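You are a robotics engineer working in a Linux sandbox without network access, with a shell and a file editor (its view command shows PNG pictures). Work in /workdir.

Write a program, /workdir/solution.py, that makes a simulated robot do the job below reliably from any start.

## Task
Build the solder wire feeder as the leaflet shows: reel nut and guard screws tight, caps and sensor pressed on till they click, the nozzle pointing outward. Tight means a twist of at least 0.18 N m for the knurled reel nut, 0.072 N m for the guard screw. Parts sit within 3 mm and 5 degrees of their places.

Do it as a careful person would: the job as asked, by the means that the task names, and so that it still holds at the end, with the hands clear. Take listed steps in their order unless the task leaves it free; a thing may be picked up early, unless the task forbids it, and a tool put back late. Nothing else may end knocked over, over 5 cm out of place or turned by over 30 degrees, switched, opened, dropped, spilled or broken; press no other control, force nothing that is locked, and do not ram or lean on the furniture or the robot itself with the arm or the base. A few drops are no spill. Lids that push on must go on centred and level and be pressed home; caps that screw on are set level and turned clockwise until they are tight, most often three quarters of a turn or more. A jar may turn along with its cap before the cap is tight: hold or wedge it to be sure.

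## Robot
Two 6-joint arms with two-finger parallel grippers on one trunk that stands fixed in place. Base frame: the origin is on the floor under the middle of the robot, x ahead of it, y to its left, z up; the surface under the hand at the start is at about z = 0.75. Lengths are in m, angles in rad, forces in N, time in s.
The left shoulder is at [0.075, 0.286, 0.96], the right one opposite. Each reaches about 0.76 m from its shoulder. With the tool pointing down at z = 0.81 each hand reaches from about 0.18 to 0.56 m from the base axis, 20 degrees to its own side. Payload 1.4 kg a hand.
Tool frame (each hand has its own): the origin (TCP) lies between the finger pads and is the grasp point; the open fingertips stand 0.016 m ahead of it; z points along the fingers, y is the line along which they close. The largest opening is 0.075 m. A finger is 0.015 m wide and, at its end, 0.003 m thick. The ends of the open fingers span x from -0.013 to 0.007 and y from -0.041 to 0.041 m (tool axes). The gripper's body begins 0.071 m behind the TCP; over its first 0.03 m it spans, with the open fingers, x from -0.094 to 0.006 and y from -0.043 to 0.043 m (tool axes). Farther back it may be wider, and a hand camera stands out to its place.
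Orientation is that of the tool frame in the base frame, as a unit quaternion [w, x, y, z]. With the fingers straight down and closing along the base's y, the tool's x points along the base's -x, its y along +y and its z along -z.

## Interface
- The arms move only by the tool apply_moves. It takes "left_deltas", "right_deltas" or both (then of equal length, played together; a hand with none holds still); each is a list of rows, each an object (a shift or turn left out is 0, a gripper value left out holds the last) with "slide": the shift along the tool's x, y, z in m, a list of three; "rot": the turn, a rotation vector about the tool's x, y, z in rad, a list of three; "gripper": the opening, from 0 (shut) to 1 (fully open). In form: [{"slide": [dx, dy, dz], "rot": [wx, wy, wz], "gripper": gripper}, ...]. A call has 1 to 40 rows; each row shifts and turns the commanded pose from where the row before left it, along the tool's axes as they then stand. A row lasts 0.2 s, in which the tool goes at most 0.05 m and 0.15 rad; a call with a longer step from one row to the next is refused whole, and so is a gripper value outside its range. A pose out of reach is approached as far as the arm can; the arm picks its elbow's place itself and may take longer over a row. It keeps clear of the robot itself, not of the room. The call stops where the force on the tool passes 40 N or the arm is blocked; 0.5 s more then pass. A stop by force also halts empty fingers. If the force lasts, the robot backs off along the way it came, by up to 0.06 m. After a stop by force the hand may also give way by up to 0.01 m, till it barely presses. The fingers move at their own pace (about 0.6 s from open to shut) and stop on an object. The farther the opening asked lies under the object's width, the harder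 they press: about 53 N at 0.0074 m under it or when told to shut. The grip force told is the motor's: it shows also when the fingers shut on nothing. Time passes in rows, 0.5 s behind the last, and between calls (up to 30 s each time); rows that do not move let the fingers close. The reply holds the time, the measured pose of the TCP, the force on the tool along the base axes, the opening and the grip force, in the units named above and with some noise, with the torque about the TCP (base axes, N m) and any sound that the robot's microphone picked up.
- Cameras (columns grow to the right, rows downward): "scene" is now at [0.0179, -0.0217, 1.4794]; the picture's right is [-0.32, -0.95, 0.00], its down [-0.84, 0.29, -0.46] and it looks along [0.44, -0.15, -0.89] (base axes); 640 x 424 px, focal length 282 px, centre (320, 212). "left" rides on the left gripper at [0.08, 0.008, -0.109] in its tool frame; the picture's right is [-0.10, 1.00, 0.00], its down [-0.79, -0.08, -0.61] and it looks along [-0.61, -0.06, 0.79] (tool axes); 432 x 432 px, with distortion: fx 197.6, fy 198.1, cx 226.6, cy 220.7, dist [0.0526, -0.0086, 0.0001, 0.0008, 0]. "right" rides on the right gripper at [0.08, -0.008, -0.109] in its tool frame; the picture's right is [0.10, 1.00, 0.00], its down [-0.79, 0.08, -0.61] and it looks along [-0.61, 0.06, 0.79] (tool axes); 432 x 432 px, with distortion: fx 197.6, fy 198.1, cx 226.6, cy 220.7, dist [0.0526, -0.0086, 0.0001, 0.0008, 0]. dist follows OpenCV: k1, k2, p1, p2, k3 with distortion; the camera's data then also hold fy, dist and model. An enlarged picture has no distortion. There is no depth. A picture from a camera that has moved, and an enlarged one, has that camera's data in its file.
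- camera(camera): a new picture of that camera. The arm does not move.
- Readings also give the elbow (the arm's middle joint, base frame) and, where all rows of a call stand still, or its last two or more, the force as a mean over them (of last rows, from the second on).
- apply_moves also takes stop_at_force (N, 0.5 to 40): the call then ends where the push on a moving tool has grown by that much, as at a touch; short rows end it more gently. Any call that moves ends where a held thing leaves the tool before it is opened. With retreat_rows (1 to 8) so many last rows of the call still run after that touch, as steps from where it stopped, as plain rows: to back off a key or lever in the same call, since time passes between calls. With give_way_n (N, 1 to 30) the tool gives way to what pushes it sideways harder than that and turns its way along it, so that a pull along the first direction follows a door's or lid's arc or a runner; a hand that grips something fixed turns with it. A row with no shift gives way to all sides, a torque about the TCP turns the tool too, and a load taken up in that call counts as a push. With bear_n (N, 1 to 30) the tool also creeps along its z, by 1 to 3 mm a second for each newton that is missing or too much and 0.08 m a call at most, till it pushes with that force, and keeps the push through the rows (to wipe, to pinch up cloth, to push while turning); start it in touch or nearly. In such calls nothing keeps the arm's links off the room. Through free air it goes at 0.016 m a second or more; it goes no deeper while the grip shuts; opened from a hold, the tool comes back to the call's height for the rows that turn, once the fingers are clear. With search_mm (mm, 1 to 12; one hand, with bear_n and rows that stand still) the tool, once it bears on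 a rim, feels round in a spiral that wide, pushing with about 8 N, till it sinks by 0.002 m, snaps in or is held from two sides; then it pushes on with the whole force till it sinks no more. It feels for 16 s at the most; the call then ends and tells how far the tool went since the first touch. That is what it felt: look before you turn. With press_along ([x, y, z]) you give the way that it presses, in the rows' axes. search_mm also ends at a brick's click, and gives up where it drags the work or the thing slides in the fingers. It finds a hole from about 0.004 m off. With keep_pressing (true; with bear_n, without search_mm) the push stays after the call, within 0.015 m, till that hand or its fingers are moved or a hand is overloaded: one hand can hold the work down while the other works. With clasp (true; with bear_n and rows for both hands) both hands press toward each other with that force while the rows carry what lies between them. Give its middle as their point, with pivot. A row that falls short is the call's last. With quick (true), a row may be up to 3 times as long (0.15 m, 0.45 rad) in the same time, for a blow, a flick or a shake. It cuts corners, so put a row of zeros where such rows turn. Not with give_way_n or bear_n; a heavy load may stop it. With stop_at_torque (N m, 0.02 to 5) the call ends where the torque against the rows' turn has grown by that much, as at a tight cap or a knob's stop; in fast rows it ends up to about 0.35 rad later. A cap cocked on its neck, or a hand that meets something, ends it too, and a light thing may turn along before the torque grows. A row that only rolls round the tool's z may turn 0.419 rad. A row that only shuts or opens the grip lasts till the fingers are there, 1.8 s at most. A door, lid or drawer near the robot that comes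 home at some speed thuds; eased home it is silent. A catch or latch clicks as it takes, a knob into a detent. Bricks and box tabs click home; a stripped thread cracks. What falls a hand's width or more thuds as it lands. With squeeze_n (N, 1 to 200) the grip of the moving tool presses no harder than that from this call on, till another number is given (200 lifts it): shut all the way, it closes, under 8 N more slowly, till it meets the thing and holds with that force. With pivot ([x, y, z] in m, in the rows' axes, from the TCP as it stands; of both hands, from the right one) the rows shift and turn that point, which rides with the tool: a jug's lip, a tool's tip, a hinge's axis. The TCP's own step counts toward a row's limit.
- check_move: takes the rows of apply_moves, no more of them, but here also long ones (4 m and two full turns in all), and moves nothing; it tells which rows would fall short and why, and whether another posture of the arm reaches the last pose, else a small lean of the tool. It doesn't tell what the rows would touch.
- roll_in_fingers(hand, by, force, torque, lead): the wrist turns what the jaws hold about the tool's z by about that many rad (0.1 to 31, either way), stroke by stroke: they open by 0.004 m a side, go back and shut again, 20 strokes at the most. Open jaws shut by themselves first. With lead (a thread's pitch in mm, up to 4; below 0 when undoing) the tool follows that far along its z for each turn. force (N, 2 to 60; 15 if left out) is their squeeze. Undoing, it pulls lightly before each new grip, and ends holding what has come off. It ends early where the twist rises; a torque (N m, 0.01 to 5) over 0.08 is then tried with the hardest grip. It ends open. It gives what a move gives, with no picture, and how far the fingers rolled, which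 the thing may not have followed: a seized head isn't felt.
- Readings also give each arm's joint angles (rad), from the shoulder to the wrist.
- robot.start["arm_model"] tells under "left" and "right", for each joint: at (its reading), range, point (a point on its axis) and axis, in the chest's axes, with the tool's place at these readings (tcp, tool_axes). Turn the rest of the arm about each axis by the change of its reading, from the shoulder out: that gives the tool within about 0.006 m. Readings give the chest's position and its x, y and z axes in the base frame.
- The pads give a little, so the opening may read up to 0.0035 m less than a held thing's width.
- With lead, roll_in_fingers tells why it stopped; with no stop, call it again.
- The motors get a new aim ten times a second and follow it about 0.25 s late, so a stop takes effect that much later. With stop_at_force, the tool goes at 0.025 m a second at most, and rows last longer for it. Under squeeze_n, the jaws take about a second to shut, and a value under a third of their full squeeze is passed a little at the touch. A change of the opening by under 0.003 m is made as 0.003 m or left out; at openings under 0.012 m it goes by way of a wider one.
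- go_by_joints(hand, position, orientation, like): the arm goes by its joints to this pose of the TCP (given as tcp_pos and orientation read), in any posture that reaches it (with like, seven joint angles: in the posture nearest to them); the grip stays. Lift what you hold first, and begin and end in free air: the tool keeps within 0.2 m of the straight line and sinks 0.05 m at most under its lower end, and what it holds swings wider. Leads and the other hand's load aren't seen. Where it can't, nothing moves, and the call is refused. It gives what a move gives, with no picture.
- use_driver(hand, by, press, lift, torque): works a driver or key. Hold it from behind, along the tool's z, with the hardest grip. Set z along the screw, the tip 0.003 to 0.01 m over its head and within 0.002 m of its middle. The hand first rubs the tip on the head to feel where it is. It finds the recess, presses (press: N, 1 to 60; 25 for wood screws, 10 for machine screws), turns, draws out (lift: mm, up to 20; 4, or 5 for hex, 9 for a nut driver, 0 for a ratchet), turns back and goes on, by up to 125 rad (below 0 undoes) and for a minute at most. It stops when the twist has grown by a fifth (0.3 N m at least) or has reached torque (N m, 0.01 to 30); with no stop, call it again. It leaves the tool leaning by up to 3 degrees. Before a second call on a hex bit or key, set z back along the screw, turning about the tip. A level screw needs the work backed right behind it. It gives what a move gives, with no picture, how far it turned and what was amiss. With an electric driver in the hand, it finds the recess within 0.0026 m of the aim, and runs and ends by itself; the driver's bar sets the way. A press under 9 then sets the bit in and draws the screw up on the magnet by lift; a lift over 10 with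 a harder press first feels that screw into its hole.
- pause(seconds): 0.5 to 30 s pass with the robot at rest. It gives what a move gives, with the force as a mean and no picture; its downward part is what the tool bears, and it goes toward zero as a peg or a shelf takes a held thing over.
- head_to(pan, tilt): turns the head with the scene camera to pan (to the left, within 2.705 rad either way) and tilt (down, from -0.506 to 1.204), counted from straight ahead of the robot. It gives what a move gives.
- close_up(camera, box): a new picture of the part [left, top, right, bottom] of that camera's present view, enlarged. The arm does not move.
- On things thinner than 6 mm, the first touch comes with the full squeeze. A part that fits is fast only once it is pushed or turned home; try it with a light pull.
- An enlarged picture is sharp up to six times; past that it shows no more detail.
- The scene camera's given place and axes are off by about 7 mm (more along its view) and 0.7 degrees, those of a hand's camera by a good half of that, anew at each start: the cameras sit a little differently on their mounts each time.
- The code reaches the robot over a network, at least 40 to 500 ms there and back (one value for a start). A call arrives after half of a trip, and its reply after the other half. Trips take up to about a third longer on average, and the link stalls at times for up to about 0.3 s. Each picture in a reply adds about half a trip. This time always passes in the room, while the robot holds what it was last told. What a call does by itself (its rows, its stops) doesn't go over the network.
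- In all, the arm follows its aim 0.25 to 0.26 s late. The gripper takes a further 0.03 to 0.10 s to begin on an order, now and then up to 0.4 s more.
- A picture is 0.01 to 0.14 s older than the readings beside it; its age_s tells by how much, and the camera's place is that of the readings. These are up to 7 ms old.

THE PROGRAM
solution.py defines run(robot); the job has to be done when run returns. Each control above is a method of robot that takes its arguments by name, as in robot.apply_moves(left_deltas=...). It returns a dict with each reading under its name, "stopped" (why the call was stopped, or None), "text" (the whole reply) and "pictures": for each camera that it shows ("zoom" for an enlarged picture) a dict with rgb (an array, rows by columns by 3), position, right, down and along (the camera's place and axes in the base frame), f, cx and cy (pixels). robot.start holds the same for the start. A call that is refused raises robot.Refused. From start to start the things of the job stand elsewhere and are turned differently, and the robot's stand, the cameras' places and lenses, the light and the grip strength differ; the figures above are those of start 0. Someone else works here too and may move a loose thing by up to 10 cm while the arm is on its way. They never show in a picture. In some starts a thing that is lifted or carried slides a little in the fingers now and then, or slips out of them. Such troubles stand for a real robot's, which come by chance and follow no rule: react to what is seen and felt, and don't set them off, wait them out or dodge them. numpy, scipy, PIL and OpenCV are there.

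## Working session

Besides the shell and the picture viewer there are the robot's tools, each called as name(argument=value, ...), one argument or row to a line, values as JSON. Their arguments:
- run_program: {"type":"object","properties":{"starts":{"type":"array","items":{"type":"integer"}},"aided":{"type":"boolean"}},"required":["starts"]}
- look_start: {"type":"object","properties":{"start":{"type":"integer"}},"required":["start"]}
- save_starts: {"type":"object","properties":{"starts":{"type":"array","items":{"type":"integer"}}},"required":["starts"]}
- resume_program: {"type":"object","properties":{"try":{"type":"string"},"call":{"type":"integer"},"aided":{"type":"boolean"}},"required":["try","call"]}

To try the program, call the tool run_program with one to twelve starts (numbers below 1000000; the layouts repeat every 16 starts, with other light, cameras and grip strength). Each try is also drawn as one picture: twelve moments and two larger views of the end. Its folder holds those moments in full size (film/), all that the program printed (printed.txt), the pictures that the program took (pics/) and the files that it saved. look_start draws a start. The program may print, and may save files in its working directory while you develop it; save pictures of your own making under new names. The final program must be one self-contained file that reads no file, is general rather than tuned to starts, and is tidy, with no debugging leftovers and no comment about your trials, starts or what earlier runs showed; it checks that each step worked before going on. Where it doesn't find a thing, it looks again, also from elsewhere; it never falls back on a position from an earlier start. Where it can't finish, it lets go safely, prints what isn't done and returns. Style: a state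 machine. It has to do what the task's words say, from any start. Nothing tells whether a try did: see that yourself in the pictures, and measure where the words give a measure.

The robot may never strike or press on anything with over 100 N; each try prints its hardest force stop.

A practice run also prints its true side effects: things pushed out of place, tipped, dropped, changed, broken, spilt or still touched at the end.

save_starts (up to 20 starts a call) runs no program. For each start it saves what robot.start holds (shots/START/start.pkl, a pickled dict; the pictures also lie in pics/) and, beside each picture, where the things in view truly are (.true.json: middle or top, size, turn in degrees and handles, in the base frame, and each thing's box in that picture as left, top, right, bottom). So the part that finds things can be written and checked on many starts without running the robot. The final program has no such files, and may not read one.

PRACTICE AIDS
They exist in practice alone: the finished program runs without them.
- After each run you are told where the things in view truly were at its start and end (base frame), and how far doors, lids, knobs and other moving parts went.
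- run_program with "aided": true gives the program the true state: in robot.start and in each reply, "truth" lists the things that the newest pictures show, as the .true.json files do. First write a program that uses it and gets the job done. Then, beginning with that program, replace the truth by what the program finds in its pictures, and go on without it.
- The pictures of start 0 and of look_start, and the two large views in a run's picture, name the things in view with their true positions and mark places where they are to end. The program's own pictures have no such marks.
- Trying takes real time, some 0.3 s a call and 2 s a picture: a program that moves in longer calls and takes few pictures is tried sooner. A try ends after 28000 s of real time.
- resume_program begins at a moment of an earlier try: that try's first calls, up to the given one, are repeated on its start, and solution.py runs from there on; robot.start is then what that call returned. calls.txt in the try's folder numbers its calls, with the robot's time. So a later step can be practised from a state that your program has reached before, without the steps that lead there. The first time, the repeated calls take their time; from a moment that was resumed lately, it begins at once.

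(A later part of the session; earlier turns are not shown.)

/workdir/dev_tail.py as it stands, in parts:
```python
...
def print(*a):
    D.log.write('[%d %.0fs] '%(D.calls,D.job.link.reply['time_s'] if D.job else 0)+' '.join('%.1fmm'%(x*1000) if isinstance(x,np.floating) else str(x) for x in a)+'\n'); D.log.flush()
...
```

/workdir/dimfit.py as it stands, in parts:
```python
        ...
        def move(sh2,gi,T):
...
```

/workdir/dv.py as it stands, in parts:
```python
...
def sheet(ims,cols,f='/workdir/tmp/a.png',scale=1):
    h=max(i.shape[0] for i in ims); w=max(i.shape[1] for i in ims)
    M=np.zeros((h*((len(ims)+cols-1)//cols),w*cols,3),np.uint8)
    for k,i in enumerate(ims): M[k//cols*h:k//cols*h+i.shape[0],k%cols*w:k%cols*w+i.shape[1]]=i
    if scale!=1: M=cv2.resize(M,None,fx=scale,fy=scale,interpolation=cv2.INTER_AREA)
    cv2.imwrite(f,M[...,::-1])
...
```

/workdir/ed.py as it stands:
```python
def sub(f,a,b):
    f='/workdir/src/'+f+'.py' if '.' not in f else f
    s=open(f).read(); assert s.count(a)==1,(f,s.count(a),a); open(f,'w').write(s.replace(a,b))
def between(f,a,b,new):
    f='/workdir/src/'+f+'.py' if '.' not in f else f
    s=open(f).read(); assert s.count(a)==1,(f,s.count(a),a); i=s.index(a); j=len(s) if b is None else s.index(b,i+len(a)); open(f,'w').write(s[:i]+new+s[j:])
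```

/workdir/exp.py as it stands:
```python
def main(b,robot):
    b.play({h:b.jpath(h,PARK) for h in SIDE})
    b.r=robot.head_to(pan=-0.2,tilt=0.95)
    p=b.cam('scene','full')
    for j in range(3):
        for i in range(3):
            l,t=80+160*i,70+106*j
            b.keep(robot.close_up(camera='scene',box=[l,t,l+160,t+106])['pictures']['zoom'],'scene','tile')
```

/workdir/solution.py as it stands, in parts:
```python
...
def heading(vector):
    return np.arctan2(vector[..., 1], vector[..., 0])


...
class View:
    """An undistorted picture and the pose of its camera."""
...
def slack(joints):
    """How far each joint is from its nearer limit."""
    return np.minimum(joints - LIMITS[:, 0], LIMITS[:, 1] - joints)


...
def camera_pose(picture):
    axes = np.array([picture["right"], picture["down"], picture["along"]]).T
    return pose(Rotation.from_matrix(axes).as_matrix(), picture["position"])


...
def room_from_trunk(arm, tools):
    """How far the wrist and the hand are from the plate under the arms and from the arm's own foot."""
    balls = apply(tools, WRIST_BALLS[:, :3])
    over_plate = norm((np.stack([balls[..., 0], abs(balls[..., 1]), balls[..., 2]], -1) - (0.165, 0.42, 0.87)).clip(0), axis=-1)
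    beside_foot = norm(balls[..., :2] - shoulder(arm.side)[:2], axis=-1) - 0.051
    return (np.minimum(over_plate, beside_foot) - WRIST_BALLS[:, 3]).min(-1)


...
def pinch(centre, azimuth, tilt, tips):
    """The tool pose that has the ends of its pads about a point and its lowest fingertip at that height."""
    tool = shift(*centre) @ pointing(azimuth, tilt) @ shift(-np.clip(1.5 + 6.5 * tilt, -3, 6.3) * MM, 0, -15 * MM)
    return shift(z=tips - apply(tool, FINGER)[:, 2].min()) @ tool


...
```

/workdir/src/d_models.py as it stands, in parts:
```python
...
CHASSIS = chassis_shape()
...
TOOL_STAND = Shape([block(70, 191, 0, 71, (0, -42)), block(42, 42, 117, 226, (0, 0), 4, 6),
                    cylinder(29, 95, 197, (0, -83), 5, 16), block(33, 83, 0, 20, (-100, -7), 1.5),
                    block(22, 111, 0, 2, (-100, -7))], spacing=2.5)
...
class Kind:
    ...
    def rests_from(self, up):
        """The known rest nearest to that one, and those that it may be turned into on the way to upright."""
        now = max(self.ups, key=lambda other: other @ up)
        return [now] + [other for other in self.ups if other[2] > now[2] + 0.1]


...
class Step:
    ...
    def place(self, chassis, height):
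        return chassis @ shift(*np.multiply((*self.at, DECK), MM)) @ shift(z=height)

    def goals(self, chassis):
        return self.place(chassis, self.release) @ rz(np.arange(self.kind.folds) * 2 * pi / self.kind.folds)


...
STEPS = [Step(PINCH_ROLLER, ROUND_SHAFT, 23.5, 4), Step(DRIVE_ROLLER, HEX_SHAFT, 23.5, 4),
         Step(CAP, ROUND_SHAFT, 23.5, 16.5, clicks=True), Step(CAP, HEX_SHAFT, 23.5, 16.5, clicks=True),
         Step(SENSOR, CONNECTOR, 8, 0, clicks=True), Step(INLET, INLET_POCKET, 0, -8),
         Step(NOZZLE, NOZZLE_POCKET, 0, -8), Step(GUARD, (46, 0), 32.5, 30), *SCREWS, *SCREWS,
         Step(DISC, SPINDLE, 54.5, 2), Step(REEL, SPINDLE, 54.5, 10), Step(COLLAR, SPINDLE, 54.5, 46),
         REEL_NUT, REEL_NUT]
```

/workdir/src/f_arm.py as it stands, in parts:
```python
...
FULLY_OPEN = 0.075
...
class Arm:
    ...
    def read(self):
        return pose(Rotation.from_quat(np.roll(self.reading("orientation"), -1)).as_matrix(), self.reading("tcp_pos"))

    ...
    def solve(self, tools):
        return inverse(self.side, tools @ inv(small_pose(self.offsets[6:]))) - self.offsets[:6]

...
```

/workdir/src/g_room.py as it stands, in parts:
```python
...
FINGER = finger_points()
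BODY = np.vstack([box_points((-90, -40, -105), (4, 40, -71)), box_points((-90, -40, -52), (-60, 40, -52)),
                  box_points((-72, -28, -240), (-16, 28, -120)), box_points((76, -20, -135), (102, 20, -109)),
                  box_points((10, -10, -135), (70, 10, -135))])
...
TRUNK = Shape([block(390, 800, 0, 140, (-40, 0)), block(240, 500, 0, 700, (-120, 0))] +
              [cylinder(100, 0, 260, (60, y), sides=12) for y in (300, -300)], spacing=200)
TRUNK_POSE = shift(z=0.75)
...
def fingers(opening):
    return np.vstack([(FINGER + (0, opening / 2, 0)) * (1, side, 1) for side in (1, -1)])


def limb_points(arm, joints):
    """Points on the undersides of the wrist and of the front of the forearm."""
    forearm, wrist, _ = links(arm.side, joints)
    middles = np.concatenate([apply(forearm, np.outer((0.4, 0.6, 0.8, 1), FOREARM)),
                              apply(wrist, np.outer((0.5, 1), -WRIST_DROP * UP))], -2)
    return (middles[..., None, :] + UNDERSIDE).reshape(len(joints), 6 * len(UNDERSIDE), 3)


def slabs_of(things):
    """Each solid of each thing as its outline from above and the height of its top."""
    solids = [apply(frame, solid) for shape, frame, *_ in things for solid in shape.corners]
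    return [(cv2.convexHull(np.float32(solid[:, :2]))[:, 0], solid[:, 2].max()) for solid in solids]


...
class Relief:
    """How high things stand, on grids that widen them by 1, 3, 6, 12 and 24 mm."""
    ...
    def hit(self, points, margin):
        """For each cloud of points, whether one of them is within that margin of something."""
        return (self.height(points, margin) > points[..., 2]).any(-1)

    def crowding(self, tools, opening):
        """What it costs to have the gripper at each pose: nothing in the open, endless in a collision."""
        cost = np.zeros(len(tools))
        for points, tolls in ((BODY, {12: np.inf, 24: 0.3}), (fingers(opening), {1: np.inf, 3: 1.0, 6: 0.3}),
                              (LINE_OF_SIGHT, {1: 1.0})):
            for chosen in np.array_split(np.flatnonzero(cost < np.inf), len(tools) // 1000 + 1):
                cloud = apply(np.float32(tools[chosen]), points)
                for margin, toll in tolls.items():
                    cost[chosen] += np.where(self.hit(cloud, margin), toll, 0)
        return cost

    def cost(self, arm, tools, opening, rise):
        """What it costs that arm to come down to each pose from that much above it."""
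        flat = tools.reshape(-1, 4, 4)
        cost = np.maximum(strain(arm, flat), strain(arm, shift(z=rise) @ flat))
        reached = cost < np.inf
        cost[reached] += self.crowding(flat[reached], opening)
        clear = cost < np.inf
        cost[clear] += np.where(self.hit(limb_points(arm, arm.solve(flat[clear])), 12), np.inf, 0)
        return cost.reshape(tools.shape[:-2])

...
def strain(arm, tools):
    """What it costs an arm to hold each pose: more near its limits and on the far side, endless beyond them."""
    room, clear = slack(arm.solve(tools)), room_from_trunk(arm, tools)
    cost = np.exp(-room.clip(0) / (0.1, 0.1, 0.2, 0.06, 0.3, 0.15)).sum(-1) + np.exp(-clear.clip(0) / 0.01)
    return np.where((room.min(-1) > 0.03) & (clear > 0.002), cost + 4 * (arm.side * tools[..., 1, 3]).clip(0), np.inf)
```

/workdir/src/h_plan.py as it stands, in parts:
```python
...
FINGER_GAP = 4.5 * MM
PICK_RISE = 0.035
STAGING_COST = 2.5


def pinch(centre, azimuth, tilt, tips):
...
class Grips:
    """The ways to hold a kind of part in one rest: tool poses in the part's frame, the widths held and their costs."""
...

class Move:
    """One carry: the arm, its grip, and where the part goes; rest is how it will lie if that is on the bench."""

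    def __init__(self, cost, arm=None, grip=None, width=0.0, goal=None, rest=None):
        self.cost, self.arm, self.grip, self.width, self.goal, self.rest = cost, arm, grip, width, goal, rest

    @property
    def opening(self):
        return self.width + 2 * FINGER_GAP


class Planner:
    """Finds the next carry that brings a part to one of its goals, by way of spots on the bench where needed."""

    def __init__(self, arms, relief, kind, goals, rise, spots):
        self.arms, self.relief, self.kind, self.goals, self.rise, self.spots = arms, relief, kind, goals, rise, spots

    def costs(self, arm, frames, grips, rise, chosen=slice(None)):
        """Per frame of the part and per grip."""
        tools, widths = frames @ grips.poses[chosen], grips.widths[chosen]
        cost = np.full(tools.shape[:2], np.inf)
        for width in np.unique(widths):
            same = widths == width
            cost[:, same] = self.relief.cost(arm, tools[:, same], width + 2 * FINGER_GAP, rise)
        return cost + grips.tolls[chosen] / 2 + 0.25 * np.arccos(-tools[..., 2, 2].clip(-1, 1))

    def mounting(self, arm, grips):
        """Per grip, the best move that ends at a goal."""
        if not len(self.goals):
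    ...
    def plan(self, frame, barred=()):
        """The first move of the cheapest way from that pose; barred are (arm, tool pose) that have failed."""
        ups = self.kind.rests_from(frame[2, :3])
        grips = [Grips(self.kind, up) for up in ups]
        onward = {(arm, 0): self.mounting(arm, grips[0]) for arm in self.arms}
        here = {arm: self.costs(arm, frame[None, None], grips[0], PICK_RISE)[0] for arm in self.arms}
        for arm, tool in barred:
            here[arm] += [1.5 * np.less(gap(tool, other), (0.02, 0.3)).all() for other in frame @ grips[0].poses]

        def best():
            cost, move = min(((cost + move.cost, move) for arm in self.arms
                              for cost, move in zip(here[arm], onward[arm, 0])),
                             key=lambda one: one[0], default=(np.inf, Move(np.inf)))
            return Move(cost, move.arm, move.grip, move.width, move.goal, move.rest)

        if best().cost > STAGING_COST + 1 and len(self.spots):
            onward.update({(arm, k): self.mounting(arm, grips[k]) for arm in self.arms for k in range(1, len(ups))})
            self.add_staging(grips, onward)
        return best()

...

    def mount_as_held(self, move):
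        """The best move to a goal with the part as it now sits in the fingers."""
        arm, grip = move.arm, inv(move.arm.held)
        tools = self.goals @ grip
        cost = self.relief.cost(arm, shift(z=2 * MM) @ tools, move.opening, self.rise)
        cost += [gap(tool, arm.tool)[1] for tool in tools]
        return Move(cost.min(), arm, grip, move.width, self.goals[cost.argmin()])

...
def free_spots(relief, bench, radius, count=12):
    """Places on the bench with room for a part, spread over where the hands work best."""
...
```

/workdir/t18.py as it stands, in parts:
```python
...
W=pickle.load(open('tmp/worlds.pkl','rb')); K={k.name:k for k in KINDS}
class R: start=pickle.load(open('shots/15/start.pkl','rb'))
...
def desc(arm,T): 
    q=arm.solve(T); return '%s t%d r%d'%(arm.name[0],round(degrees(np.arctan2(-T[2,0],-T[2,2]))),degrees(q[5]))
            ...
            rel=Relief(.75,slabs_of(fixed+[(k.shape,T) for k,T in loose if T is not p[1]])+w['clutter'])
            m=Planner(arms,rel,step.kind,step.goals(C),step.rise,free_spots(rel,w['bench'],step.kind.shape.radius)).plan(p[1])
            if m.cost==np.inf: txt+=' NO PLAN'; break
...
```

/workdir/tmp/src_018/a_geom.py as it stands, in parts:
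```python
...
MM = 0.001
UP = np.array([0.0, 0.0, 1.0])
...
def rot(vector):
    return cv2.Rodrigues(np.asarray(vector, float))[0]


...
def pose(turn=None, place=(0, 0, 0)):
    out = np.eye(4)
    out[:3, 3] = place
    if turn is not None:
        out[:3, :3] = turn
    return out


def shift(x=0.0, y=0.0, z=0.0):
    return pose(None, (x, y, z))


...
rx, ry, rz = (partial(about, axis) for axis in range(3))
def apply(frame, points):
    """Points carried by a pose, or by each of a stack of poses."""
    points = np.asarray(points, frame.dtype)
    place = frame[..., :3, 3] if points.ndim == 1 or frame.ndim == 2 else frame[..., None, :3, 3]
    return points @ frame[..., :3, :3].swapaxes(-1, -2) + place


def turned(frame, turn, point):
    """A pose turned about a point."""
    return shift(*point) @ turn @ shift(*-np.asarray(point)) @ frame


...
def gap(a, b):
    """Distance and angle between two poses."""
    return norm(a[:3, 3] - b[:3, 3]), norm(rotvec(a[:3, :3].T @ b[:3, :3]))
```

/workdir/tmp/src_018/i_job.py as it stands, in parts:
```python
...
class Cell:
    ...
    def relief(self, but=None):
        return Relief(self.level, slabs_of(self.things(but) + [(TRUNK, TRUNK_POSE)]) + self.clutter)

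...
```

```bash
        if self.sighted is None:
            return self.survey
        needed = self.sighted @ self.target @ inv(arm.held)
        return self.replan if np.greater(gap(needed, move.goal @ move.grip), (0.005, 0.08)).any() else self.insert

    def insert(self):
        arm, step, clicks = self.arm, self.step, self.link.clicks
        tries = self.attempt("the {} won't go on", 9)

        def tool(height):
            return shift(z=height - step.release) @ self.sighted @ self.target @ inv(arm.held)

        def height():
            print("  at", delta(arm.tool, tool(step.release)), arm.reading("ft_force"))
            return arm.tool[2, 3] - tool(0)[2, 3]

        arm.settle(tool(step.entry + 2.5 * MM), 0.6 * MM, 1.5 * MM, 4)
        arm.glide(tool(max(step.entry - 8 * MM, step.release - 3 * MM)), 0.07, 0.0)
        now = height()
        if now > step.entry - 2 * MM and self.still_holds():
            arm.press(9, search_mm=3)
            now = height()
        if step.release + 2.5 * MM < now < step.entry - 2 * MM:
            arm.glide(shift(z=step.release - 3 * MM - now) @ arm.tool, 0.2, 0.0)
            now = height()
        for force in (12, 18, 24, 30) if step.clicks and now < step.entry - MM else ():
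            if self.link.clicks == clicks:
                arm.press(force)
                now = height()
        seated = self.link.clicks > clicks if step.clicks else now < step.release + 2.5 * MM
        if not seated and self.still_holds():
            arm.glide(shift(z=step.release + step.rise - now) @ arm.tool, 0.3)
            return self.hover if tries % 3 else self.set_aside
        self.let_go(step.rise + 0.008)
        self.fitted[step] = self.target
        return self.check

    def check(self):
        """See that the part sits where it should by now."""
        step, arm, shape = self.step, self.arm, self.step.kind.shape
        chassis = self.sight_place(arm, step)
        place = (self.sighted if chassis is None else chassis) @ self.fitted[step]
        view = arm.look(apply(place, shape.cloud), 0.012)
        rises = np.arange(-6 if step.pitch else 0, 11, 2) * MM
        fit = fit_on_axis(view, shape, place, rises, [arm.jaws()] + self.things(step))
        print("   seated %.2f" % fit.quality, delta(fit.pose, place))
        keep_view("check", view, pose=fit.pose, q=fit.quality, **fit.args)
        self.todo.pop(0)
        return self.choose

    # ---- states: tightening

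    def fasten(self):
        """Bring the open fingers round a screw's head or the nut."""
        self.attempt("the {} can't be gripped to turn it", 6)
        step, relief = self.step, self.relief(self.step)
        point, width = step.place(self.chassis, step.floor)[:3, 3], step.kind.holds[0][1]
        turning = max((Turning(arm, relief, point, width, tilt) for arm, tilt in product(self.arms, TILTS)),
                      key=lambda one: one.worth)
        if turning.worth == -np.inf:
            raise Stuck("the %s can't be reached to turn it" % step.kind.name)
        self.turning, self.arm, arm = turning, turning.arm, turning.arm
        print("  turning", arm.name, round(degrees(turning.span)), tilt_of(turning.tool))
        self.go(arm, turning.at(0, 0.03), turning.opening)
        self.sighted = self.sight_place(arm, step)
        if self.sighted is None:
            return self.survey
        turning.point = step.place(self.sighted, step.floor)[:3, 3]
        if norm(turning.point - point) > 0.006:
            return self.fasten
        arm.settle(turning.at(0, 0.007), 1.2 * MM, 2 * MM)
        if step.kind is SCREW:
            floor = arm.touch_down()
            print("  floor", floor - turning.point[2], arm.reading("ft_force"))
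            turning.point[2] = floor + 1.2 * MM
            arm.glide(turning.at(0, 2.5 * MM))
        return self.stroke

    def stroke(self):
        """Turn clockwise once: briskly while it runs free, slowly and with the full grip once it is snug."""
        step, turning, arm = self.step, self.turning, self.arm
        self.attempt("the {} won't come tight", 12 + int(24 * pi / turning.span))
        arm.settle(turning.at(0), 1.0 * MM, 0.5 * MM)
        if abs(arm.grip(0, squeeze_n=200 if turning.snug else step.squeeze) - turning.width + MM) > 2 * MM:
            arm.grip(turning.opening)
            arm.glide(turning.at(0, 0.03))
            return self.fasten
        span, pace, share = (min(turning.span, 0.9), 0.2, 1.0) if turning.snug else (turning.span, 0.9, 0.6)
        sink = 0.5 * MM + step.pitch * span / (2 * pi)
        arm.play(arm.rows([turning.arc((0, span), (0, -sink))], pace), 0.0, stop_at_torque=share * step.torque)
        angle, resists = turning.angle(), "torque" in (self.link.reply["stopped"] or "")
        turning.done += angle
        print("  turned %.0f of %.0f" % (degrees(angle), degrees(turning.done)), resists, "w%.1f" % (arm.width * 1000),
              (arm.tool - turning.at(angle))[:3, 3] * 1000, arm.reading("ft_force"), arm.reading("torque") * 100)
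        tight, turning.snug = turning.snug and resists, resists
        legs = [turning.arc((angle, angle), (0, 4 * MM)), turning.arc((angle, 0), (4 * MM, 4 * MM))]
        arm.play([{"gripper": turning.opening / FULLY_OPEN}] + arm.rows(legs))
        if not tight:
            return self.stroke
        arm.glide(turning.at(0, 0.03))
        self.fitted[step] = shift(z=step.seat - step.release) @ self.fitted[step]
        return self.check

    # ---- states: the end

    def give_up(self):
        return self.set_aside if self.arm and self.arm.holding else self.finish

    def finish(self):
        for arm in self.arms:
            self.park(arm)
        return self.report

    def report(self):
        if self.todo:
            undone = [("tighten the " if step in self.fitted or step in self.todo[:k] else "fit the ") + step.kind.name
                      for k, step in enumerate(self.todo)]
            print(f"Stopped: {self.trouble}. Not done: {', '.join(undone)}.")
        else:
            print("The feeder is built.")


def run(robot):
    job = Job(robot)
    state = job.begin
    while state:
        state = job.advance(state)
E
python - <<'E'
from ed import *
sub('d_models','''REEL_NUT, REEL_NUT]
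''','''REEL_NUT, REEL_NUT]
''')
s=open('dv.py').read()
s=s.replace("globals().update(","_g['KINDS']=tuple(_g[k] for k in 'DISC COLLAR NUT PINCH_ROLLER DRIVE_ROLLER REEL CAP INLET NOZZLE SENSOR GUARD SCREW'.split())\nglobals().update(",1)
s=s.replace("jaws_shape(i) if t=='jaws' else _g[i]","jaws_shape(i) if t=='jaws' else CHASSIS.carrying([(KINDS[k].shape,np.array(p)) for k,p in i]) if t=='asm' else _g[i]")
open('dv.py','w').write(s)
f='dev_tail.py'
sub(f,"_print = print\n","_print = print\nKINDS = DISC, COLLAR, NUT, PINCH_ROLLER, DRIVE_ROLLER, REEL, CAP, INLET, NOZZLE, SENSOR, GUARD, SCREW\n_carrying=Shape.carrying\ndef _carry(self,things):\n    w=_carrying(self,things); w.load=[([k.shape for k in KINDS].index(s),p.tolist()) for s,p in things]; return w\nShape.carrying=_carry\n")
sub(f,"            if type(o) is Shape and id(o) not in names: return","            if type(o) is Shape and hasattr(o,'load'): return ('asm',o.load)\n            if type(o) is Shape and id(o) not in names: return")
sub(f,"jaws_shape(i) if t=='jaws' else globals()[i]","jaws_shape(i) if t=='jaws' else CHASSIS.carrying([(KINDS[k].shape,np.array(p)) for k,p in i]) if t=='asm' else globals()[i]")
sub(f,"print('   settle',D.calls-c,r,delta(self.tool,goal)); return r","(r and D.calls-c<4) or print('   settle',D.calls-c,r,delta(self.tool,goal)); return r")
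sub(f,"            print(name.upper(),txt)\n","            if name not in('stroke','choose'): print(name.upper(),txt)\n")
between(f,"            last=getattr(D,'last',None)","            if name=='take_stock'","""            state=job.advance(state)
            if state and state.__name__=='give_up': print('TROUBLE',job.trouble); D.troubles.append(str(job.trouble))
            if state and state.__name__=='finish' and job.trouble and SKIP and job.todo and len(D.troubles)<4 and job.hiding is not None:
                job.trouble=None; s=job.todo.pop(0); job.todo=[t for t in job.todo if t is not s]; state=job.choose
""")
sub(f,"            if name=='take_stock': print('   stock',len(job.loose),[p.kind.name for p in job.loose] if len(job.loose)<6 else '')","            if name in('take_stock','search'): print('   stock',len(job.loose),'missing',[k.name for k in job.missing()])")
sub(f,"RESUME=None\n","RESUME=None; SKIP=True; D.troubles=[]\n")
sub(f,"_print('left',len(job.todo),","_print(D.troubles,'left',len(job.todo),")
sub(f,"'->',r['stopped'],' | '.join(extra)[:700])","'->',(' | '.join(extra) or r['stopped']).replace('; the commanded pose is now the measured one','')[:400])")
sub(f,"if control not in('close_up','camera') and (r['stopped'] or extra):","if control not in('close_up','camera') and (r['stopped'] or extra) and 'torque grew' not in (r['stopped'] or ''):")
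s=open('t18.py').read().replace('step.rise,free','step.rise,free').replace("        c=[p for p in loose if p[0] is step.kind]\n","""        if step in done:
            rel=Relief(.75,slabs_of([f for f in fixed if f is not done[step]]+[(k.shape,T) for k,T in loose])+w['clutter'])
            t=max((Turning(a,rel,step.place(C,step.floor)[:3,3],step.kind.holds[0][1],tl) for a,tl in product(arms,TILTS)),key=lambda o:o.worth)
            out.append('turn %s%d t%d'%(t.arm.name[0],degrees(t.span),round(degrees(np.arctan2(-t.tool[2,0],-t.tool[2,2]))))); continue
        c=[p for p in loose if p[0] is step.kind]
""").replace("out=[];","out=[]; done={};").replace("step.place(C,step.seat)))\n","step.place(C,step.release))); done[step]=fixed[-1]\n")
open('t18.py','w').write(s)
E
python build.py dev && time python t18.py
```

```text
2043 lines
32 4s roller NO PLAN; roller [4.2 r t-20 r28>t-20 r9] [0.4 r t10 r-71>t10 r62]; sensor [6.7 l t20 r-27>t20 r66] [3.7 l t-30 r44>t44 r-57] [0.1 r t0 r52>t0 r50]; guard NO PLAN; turn r200 t0; turn r200 t0; turn r200 t0
33 6s sensor [6.9 l t0 r59>t0 r-63] [4.2 l t-30 r-48>t44 r-8] [0.2 r t0 r-78>t0 r-61]; nozzle [4.1 r t35 r28>t35 r-19] [0.1 r t0 r64>t0 r-50]; guard NO PLAN; turn r200 t10; turn r200 t0; reel [4.0 l t44 r0>t44 r12] [1.0 r t28 r-6>t28 r0]; turn r200 t0
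34 6s sensor [6.8 l t20 r-67>t20 r65] [3.9 l t-30 r44>t44 r-61] [0.2 r t0 r56>t0 r22];  screw [3.9 r t0 r-9>t0 r-26] [1.4 r t44 r-29>t-35 r100]; turn r200 t0; turn r200 t0; turn r200 t0
35 5s roller NO PLAN; sensor [4.2 r t40 r2>t-30 r53] [0.0 r t0 r-6>t0 r-59]; nozzle [3.1 l t0 r-92>t0 r-28] [0.5 r t10 r-42>t10 r18]; guard [3.0 r t-20 r-21>t-20 r-38] [0.1 r t0 r35>t0 r-64];  screw NO PLAN; turn r200 t0; turn r200 t10; turn r200 t0
36 4s sensor [3.9 l t-30 r-61>t44 r-54] [0.0 r t0 r53>t0 r14]; guard NO PLAN;  screw NO PLAN;  screw [4.0 r t0 r-67>t0 r-84] [1.1 r t44 r0>t-35 r91]; turn r200 t0; turn r200 t0; turn r200 t0
37 3s sensor [6.6 r t0 r-58>t0 r73] [3.9 r t44 r96>t-30 r70] [0.0 r t0 r1>t0 r-84]; turn r150 t28; turn r200 t0; turn r200 t0
38 3s sensor [4.4 r t44 r-21>t-30 r63] [0.8 r t28 r-5>t28 r-28];  screw [4.0 r t0 r60>t0 r-69] [1.2 r t44 r13>t-35 r-95];  screw NO PLAN; turn r140 t28; turn r200 t0; turn r125 t44
39 3s sensor [5.0 l t44 r-68>t-30 r66] [1.3 r t20 r-10>t20 r63]; nozzle NO PLAN; guard NO PLAN; turn r180 t10; turn r200 t0; turn r140 t40
40 3s sensor [6.8 l t0 r33>t0 r-74] [4.1 l t-30 r73>t44 r65] [0.3 r t0 r-57>t0 r-88];  screw [4.8 r t44 r-7>t44 r36] [1.5 l t44 r-41>t-35 r104]; guard screw MISSING; turn r115 t44; guard screw MISSING; turn r200 t0
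41 3s sensor [3.9 r t44 r76>t-30 r-49] [0.2 r t0 r15>t0 r-66]; nozzle NO PLAN; turn r100 t35; turn r115 t44; turn r200 t0
42 4s sensor [6.4 l t0 r-51>t0 r32] [3.7 l t-30 r22>t44 r3] [0.1 r t0 r-5>t0 r75]; nozzle [3.1 l t0 r-46>t0 r23] [0.5 r t20 r65>t20 r-6];  screw [3.9 r t0 r42>t0 r-79] [1.2 r t44 r3>t-35 r-83]; turn r200 t10; turn r200 t10; turn r200 t0
43 4s sensor [6.6 l t0 r13>t0 r49] [3.8 l t-30 r37>t44 r-80] [0.1 r t0 r75>t0 r-55]; nozzle [2.7 l t10 r5>t10 r-45] [0.0 r t0 r-26>t0 r16];  screw [4.2 r t20 r12>t20 r19] [1.2 r t44 r19>t-35 r-48]; guard screw MISSING; turn r200 t0; guard screw MISSING; turn r200 t0
44 3s sensor [4.9 l t44 r-83>t-30 r69] [0.0 r t0 r83>t0 r-77]; turn r200 t0; turn r200 t0; turn r200 t0
45 4s sensor [4.3 l t-30 r-55>t44 r-78] [0.3 r t10 r76>t10 r29];  screw [4.2 r t10 r-39>t10 r-27] [1.4 r t35 r-29>t-44 r48];  screw [4.0 r t0 r-38>t0 r-26] [1.4 r t35 r-29>t-44 r80]; turn r200 t0; turn r200 t0; turn r200 t0
46 4s sensor [4.7 l t44 r-49>t-30 r74] [0.5 r t0 r83>t0 r106];  screw NO PLAN;  screw [3.7 r t0 r87>t0 r-35] [1.1 r t44 r-40>t-35 r-78]; turn r200 t10; turn r200 t0; reel [3.9 l t28 r-12>t28 r18] [1.2 r t28 r-7>t28 r4]; collar [3.6 r t44 r0>t44 r4]; turn r109 t44
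47 4s sensor [7.0 l t0 r-31>t0 r-72] [4.0 l t-30 r77>t44 r-30] [0.3 r t10 r37>t10 r34];  screw NO PLAN; turn r200 t0; turn r200 t10; turn l200 t10
real	1m3.565s
user	1m3.151s
sys	0m0.236s
```

```bash
cd /workdir && export OMP_NUM_THREADS=1
cat > t28.py <<'E'
from t18 import *
ims=[]
def why(rel,arm,T,w,rise):
    s=np.maximum(strain(arm,T),strain(arm,shift(z=rise)@T))==np.inf
    f=np.array([rel.hit(apply(t,fingers(x+2*FINGER_GAP)),1) for t,x in zip(T,w)]); b=rel.hit(apply(T,BODY),12); l=rel.hit(limb_points(arm,arm.solve(T)),12)
    c=Counter('s' if a else ('f'*int(ff)+'b'*int(bb)+'l'*int(ll) or 'ok') for a,ff,bb,ll in zip(s,f,b,l)); return dict(c)
for st in map(int,sys.argv[1:]) if sys.argv[1:] else W:
    w=W[st]; C=w['chassis']; loose=[[K[n],T] for n,T in w['parts']]; fixed=[(CHASSIS,C),(TOOL_STAND,w['stand']),(TRUNK,TRUNK_POSE)]
    for step in dict.fromkeys(STEPS):
        c=[p for p in loose if p[0] is step.kind]
        if not c: continue
        p=c[0]
        rel=Relief(.75,slabs_of(fixed+[(k.shape,T) for k,T in loose if T is not p[1]])+w['clutter'])
        P=Planner(arms,rel,step.kind,step.goals(C),step.rise,free_spots(rel,w['bench'],step.kind.shape.radius)); m=P.plan(p[1])
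        if m.cost==np.inf:
            g=Grips(step.kind,step.kind.rests_from(p[1][2,:3])[0])
            print(st,step.kind.name,p[1][:3,3]*1000,[why(rel,a,p[1]@g.poses,g.widths,PICK_RISE) for a in arms],'mount',[sum(m.cost<9 for m in P.mounting(a,g)) for a in arms])
            h=rel.layers[1]; im=cv2.applyColorMap(np.uint8(np.sqrt(((h-.75)/.25).clip(0,1))*255),cv2.COLORMAP_VIRIDIS)[...,::-1].copy()
            for s in p[0].shape.corners: cv2.polylines(im,[cv2.convexHull(np.int32((apply(p[1],s)[:,:2]-rel.CORNER)*1000)[:,::-1].copy())],True,(255,60,60),2)
            i,j=np.int32((p[1][:2,3]-rel.CORNER)*1000); im=im[max(i-140,0):i+140,max(j-140,0):j+140][::-1,::-1].copy(); cv2.putText(im,'%d %s'%(st,step.kind.name),(4,16),0,.55,(255,255,255),2); ims.append(im)
        loose=[q for q in loose if q is not p]; fixed.append((step.kind.shape,step.place(C,step.release)))
sheet(ims,5)
E
python t28.py 32 33 35 36 38 39 41 46 47
```

```text
32 pinch roller [ 199.31 -190.4   749.7 ] [{'s': 227, 'fb': 9, 'fbl': 4}, {'s': 236, 'fb': 4}] mount [np.int64(240), np.int64(120)]
32 guard [ 358.05 -511.18  747.88] [{'s': 26, 'f': 29, 'fbl': 4, 'fb': 1}, {'s': 60}] mount [np.int64(54), np.int64(38)]
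33 guard [ 435.15 -415.13  747.82] [{'s': 19, 'f': 30, 'fb': 10, 'fbl': 1}, {'s': 60}] mount [np.int64(48), np.int64(12)]
35 pinch roller [ 493.54 -229.56  749.35] [{'fb': 53, 'b': 6, 'bl': 4, 'fbl': 48, 's': 107, 'f': 22}, {'s': 240}] mount [np.int64(216), np.int64(48)]
35 guard screw [ 216.05 -166.03  751.85] [{'s': 37, 'b': 3}, {'s': 40}] mount [np.int64(8), np.int64(6)]
36 guard [ 383.72 -394.    746.94] [{'s': 16, 'fbl': 1, 'f': 31, 'fb': 12}, {'s': 60}] mount [np.int64(56), np.int64(0)]
36 guard screw [ 589.11 -142.79  751.93] [{'s': 35, 'b': 5}, {'s': 40}] mount [np.int64(7), np.int64(4)]
38 guard screw [ 556.87 -457.18  751.78] [{'fb': 12, 'fbl': 4, 's': 24}, {'s': 40}] mount [np.int64(8), np.int64(4)]
39 nozzle [674.09 -39.96 748.85] [{'s': 32}, {'s': 32}] mount [np.int64(18), np.int64(18)]
39 guard [ 549.55 -527.04  747.95] [{'s': 41, 'f': 17, 'fb': 2}, {'s': 60}] mount [np.int64(54), np.int64(24)]
41 nozzle [600.48   9.98 748.79] [{'s': 31, 'ok': 1}, {'s': 29, 'ok': 2, 'b': 1}] mount [np.int64(0), np.int64(0)]
46 guard screw [ 637.41 -247.96  751.85] [{'s': 32, 'fb': 3, 'b': 1, 'fbl': 4}, {'s': 40}] mount [np.int64(7), np.int64(8)]
47 guard screw [ 573.81 -147.79  751.86] [{'s': 30, 'b': 7, 'bl': 3}, {'s': 40}] mount [np.int64(8), np.int64(8)]
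```

View /workdir/tmp/a.png

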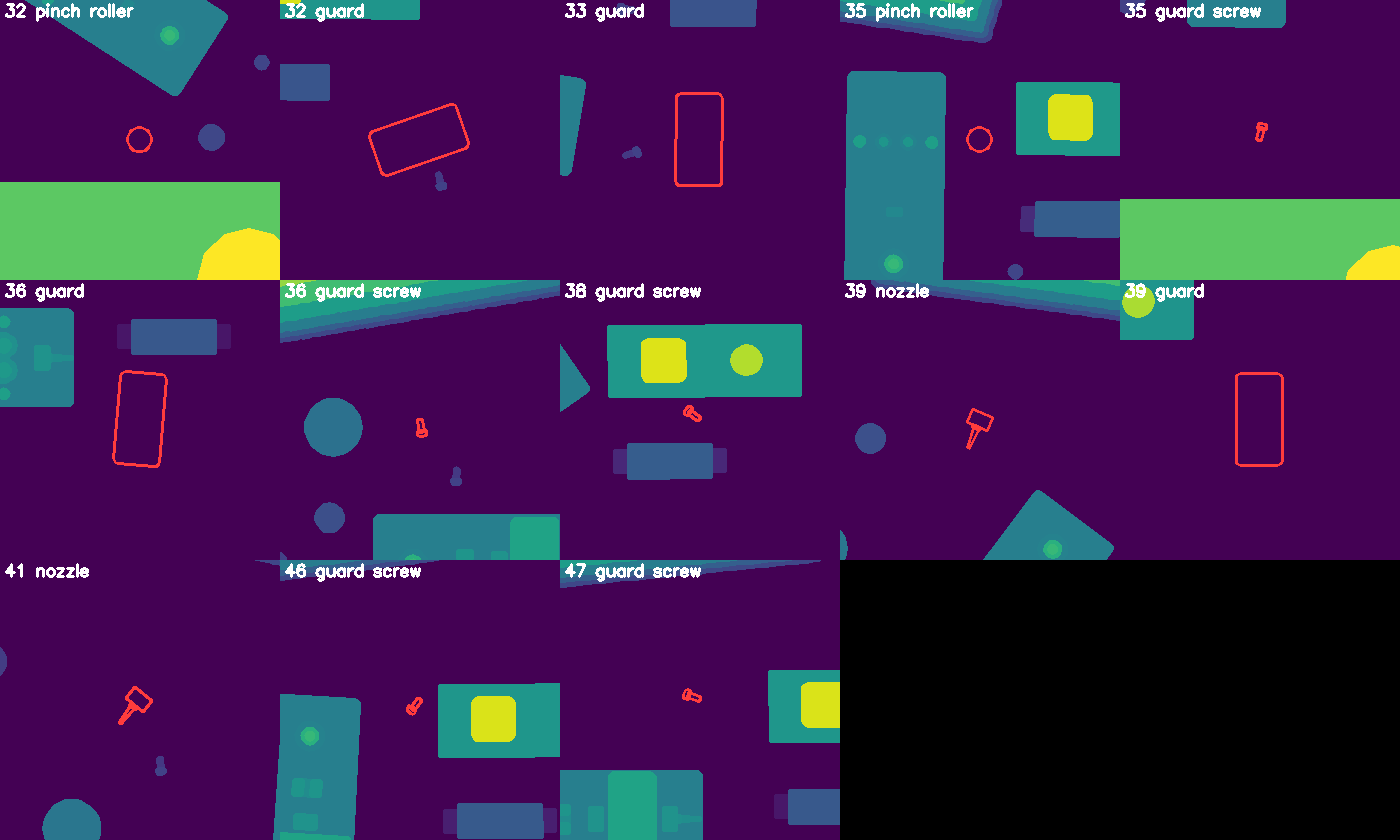

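```bash
cd /workdir && export OMP_NUM_THREADS=1 && python - <<'E'
from ed import *
sub('g_room','(BODY, {12: np.inf, 24: 0.3})','(BODY, {6: np.inf, 12: 2.0, 24: 0.3})')
sub('g_room','''        cost[clear] += np.where(self.hit(limb_points(arm, arm.solve(flat[clear])), 12), np.inf, 0)
''','''        limbs = limb_points(arm, arm.solve(flat[clear]))
        cost[clear] += np.where(self.hit(limbs, 6), np.inf, self.hit(limbs, 12))
''')
sub('g_room','''    def crowding(self''','''    def grounded(self, shape, frame):
        """That pose, stood exactly on the bench if it is about there."""
        height = apply(frame, shape.cloud)[:, 2].min() - self.level
        return shift(z=-height) @ frame if height < 0.012 else frame

    def crowding(self''')
between('h_plan','class Move:','class Planner','''class Move:
    """One carry: the arm, its grip, and where the part goes; rest is how it will lie if that is on the bench.

    askew is a pose from which the fingers take the part at a slant, so that it shifts as they close."""

    def __init__(self, cost, arm=None, grip=None, width=0.0, goal=None, rest=None, askew=None):
        self.cost, self.arm, self.grip, self.width = cost, arm, grip, width
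        self.goal, self.rest, self.askew = goal, rest, askew

    @property
    def opening(self):
        return self.width + 2 * FINGER_GAP

    @property
    def approach(self):
        return self.grip if self.askew is None else self.askew


def aversion(barred, arm, tools):
    """What it costs to try these poses after the barred ones, given as (arm, tool pose), have failed."""
    cost = np.zeros(len(tools))
    for other, tool in barred:
        alike = (norm(tools[:, :3, 3] - tool[:3, 3], axis=1) < 0.02) & (norm(tools - tool, axis=(1, 2)) < 0.4)
        cost += 1.5 * alike * (other is arm)
    return cost


''')
sub('h_plan','''        """The first move of the cheapest way from that pose; barred are (arm, tool pose) that have failed."""
''','''        """The first move of the cheapest way from that pose."""
''')
between('h_plan','''        here = {arm:''','''        def best():''','''        here = {arm: self.costs(arm, frame[None, None], grips[0], PICK_RISE)[0]
                + aversion(barred, arm, frame @ grips[0].poses) for arm in self.arms}

''')
sub('h_plan','''    def mount_as_held''','''    def snatch(self, frame, barred=()):
        """The best grip, askew and leaning if need be, that merely gets the part out of an awkward place.

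        For this the relief has to include the part itself."""
        grips, moves = Grips(self.kind, self.kind.rests_from(frame[2, :3])[0]), [Move(np.inf)]
        for yaw, lean, spare in product(radians([0, 8, -8, 20, -20, 33, -33, 45, -45]), radians([0, 10, -10, 22, -22]),
                                        np.array([-3, 2, 9]) * MM):
            for width in np.unique(grips.widths[grips.widths + spare + 2 * FINGER_GAP < FULLY_OPEN]):
                chosen, opening = grips.widths == width, width + spare + 2 * FINGER_GAP
                level = frame @ grips.poses[chosen]
                level = np.array([turned(tool, rz(yaw), apply(tool, PINCH)) for tool in level])
                tools = np.array([turned(tool, pose(rot(lean * np.cross(tool[:3, 1], UP))), apply(tool, PINCH))
                                  for tool in level])
                sunk = (self.relief.level + 0.8 * MM - apply(tools, fingers(opening))[..., 2].min(1)).clip(0)
                tools[:, 2, 3] += sunk
                toll = grips.tolls[chosen] + 2 * abs(yaw) + 3 * abs(lean) + 300 * sunk + 0.5 * (spare < 0)
                toll[apply(tools, fingers(width))[:, [0, len(FINGER)], 2].max(1) > apply(frame, self.kind.shape.cloud)[:, 2].max()] = np.inf
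                for arm in self.arms:
                    cost = self.relief.cost(arm, tools, opening, PICK_RISE) + toll + aversion(barred, arm, tools)
                    k = cost.argmin()
                    moves.append(Move(cost[k], arm, inv(frame) @ level[k], width + spare, askew=inv(frame) @ tools[k]))
        return min(moves, key=lambda move: move.cost)

    def mount_as_held''')
sub('h_plan','STAGING_COST = 2.5\n','STAGING_COST = 2.5\nPINCH = np.array([2, 0, 13]) * MM\n')
s=open('t28.py').read()
s=s.replace("m=P.plan(p[1])","p[1]=rel.grounded(p[0].shape,p[1]); m=P.plan(p[1])").replace("            g=Grips(","""            t0=time.time(); P.relief=Relief(.75,slabs_of(fixed+[(k.shape,T) for k,T in loose])+w['clutter']); m=P.snatch(p[1]); P.relief=rel
            print('SNATCH %.1f %.0fs'%(m.cost,time.time()-t0), '' if m.arm is None else (desc(m.arm,p[1]@m.askew),degrees(gap(m.askew,m.grip)[1]),m.width,(p[1]@m.askew)[:3,1],p[1][:3,2]))
            g=Grips(""").replace("[sum(m.cost","[int(sum(m.cost").replace("P.mounting(a,g)) for","P.mounting(a,g))) for").replace("apply(T,BODY),12","apply(T,BODY),6").replace("arm.solve(T)),12","arm.solve(T)),6")
open('t28.py','w').write(s)
sub('t18.py',"            m=Planner(","            p[1]=rel.grounded(p[0].shape,p[1]); m=Planner(")
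E
python t28.py 32 33 35 36 38 39 41 46 47
```

```text
SNATCH inf 5s 
32 pinch roller [ 199.31 -190.4   750.  ] [{'s': 227, 'fb': 11, 'fbl': 2}, {'s': 236, 'fb': 4}] mount [240, 120]
SNATCH 1.7 4s ('r t20 r-65', np.float64(9.999999996669029), np.float64(0.026000000000000002), array([-0.95,  0.25, -0.17]), array([0., 0., 1.]))
35 pinch roller [ 493.54 -229.56  750.  ] [{'fb': 54, 'b': 6, 'bl': 4, 'fbl': 37, 's': 107, 'f': 31, 'fl': 1}, {'s': 240}] mount [216, 48]
SNATCH 1.8 2s ('r t-30 r50', np.float64(0.0), np.float64(0.018000000000000002), array([0.73, 0.69, 0.  ]), array([ 0.95, -0.23,  0.2 ]))
35 guard screw [ 216.05 -166.03  752.23] [{'s': 37, 'b': 3}, {'s': 40}] mount [8, 6]
SNATCH 0.7 2s ('r t20 r-1', np.float64(0.0), np.float64(0.018000000000000002), array([-0.31,  0.95, -0.  ]), array([-0.96, -0.18,  0.2 ]))
36 guard screw [ 589.11 -142.79  752.23] [{'s': 35, 'b': 5}, {'s': 40}] mount [7, 4]
SNATCH 3.7 1s ('r t44 r-11', np.float64(0.0), np.float64(0.025500000000000002), array([ 0.06,  1.  , -0.  ]), array([0.58, 0.79, 0.2 ]))
38 guard screw [ 556.87 -457.18  752.23] [{'fb': 12, 'fbl': 4, 's': 24}, {'s': 40}] mount [8, 4]
SNATCH 1.9 1s ('r t44 r48', np.float64(21.999990490710207), np.float64(0.031), array([0.36, 0.85, 0.38]), array([-0., -0.,  1.]))
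39 nozzle [674.09 -39.96 750.01] [{'s': 32}, {'s': 32}] mount [19, 18]
SNATCH 6.1 1s ('r t28 r10', np.float64(9.99999999280192), np.float64(0.011000000000000001), array([ 0.11,  0.98, -0.17]), array([-0.75,  0.63,  0.2 ]))
46 guard screw [ 637.41 -247.96  752.23] [{'s': 32, 'fb': 2, 'b': 2, 'fbl': 4}, {'s': 40}] mount [7, 8]
SNATCH 0.9 1s ('r t20 r-31', np.float64(0.0), np.float64(0.018000000000000002), array([-0.77,  0.64,  0.  ]), array([0.33, 0.92, 0.2 ]))
47 guard screw [ 573.81 -147.79  752.23] [{'s': 30, 'b': 7, 'bl': 3}, {'s': 40}] mount [8, 8]
```

```bash
cd /workdir && export OMP_NUM_THREADS=1 && cat > t29.py <<'E'
from t18 import *
w=W[32]; a=arms[0]; c=np.array([.1993,-.1904,.7575])
C=w['chassis']; print(C[:3,3],degrees(heading(C[:,0])))
rel=Relief(.75,slabs_of([(CHASSIS,C)]+[(K[n],T) if 0 else (K[n].shape,T) for n,T in w['parts'] if n!='pinch roller'])+w['clutter'])
relT=Relief(.75,slabs_of([(TRUNK,TRUNK_POSE)]))
for tilt in (-30,-20,-10,0,10,20,30,40):
    row=[]
    for az in range(-100,181,20):
        T=pinch(c,radians(az),radians(tilt),.7525)[None]; s=slack(a.solve(T))[0]; cl=room_from_trunk(a,T)[0]
        row.append('q%d  '%s.argmin() if s.min()<.03 else '%4d'%(cl*1000)+''.join(ch if r.hit(apply(T,p),m)[0] else '' for ch,r,p,m in (('f',rel,fingers(.03),1),('b',rel,BODY,6),('F',relT,fingers(.03),1),('B',relT,BODY,6))))
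    print('%3d'%tilt,' '.join('%-7s'%r for r in row))
print(range(-100,181,20))
s=View(dict(R.start['pictures']['scene']),camera_pose(R.start['pictures']['scene']))
E
python t29.py; grep -l "check_move" runs/*/solution.py exp.py e*.py t*.py; ls runs/00[2-6]*/ | head -50
```

```text
[ 0.34 -0.16  0.75] 57.00000000000001
-30  -86FB   -48F    -13fb    15fb    25fb    28fb    25fb    15fb   -13     -48F    -86FB  -102FB  -102FB  -102FB  q2     
-20  -82FB   -51F    -22fb     1fb    17fb    18fb    17fb     1fb   -22     -51F    -82FB   -96FB   -96FB   -96FB  q2     
-10  -72FB   -51FB   -30fFB  -12fbB   -1fbB    2fbB   -1fB   -12B    -30FB   -51FB   -72FB   -82FB   -82FB   -82FB  q5     
  0 q5       -51FB   -38FB   -27bB   -19B    -17bB   -19B    -27B    -38FB   -51FB   -63FB   -71FB   -73FB   -73FB  q5     
 10 q5       -50FB   -45FB   -40FB   -37B    -36B    -37B    -40FB   -45FB   -50FB   -55FB   -59FB   -62FB  q5      q5     
 20 q5      q5       -52FB   -53FB   -54FB   -54B    -54FB   -53FB   -52FB   -51FB   -50FB   -49FB   -48FB  q5      q5     
 30 q5      q5       -62FB   -65FB   -66FB   -67B   q2      q2      q2       -56FB   -49FB   -41FB  q5      q5      q5     
 40 q5      q5      q5       -74FB   -74FB  q2      q2      q2      q2      q2       -50FB   -34FB  q5      q5      q5     
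range(-100, 181, 20)
runs/005_start1/solution.py
runs/014_start13/solution.py
e1.py
runs/002_start1/:
pics

runs/003_start1/:
calls.txt
film
film.png
pics
printed.txt
solution.py

runs/004_start1/:
calls.txt
film
film.png
pics
printed.txt
solution.py

runs/005_start1/:
calls.txt
film
film.png
pics
printed.txt
solution.py

runs/006_start6/:
calls.txt
film
film.png
pics
printed.txt
shots.pkl
solution.py

runs/006_start8/:
calls.txt
film
film.png
pics
printed.txt
shots.pkl
solution.py
```

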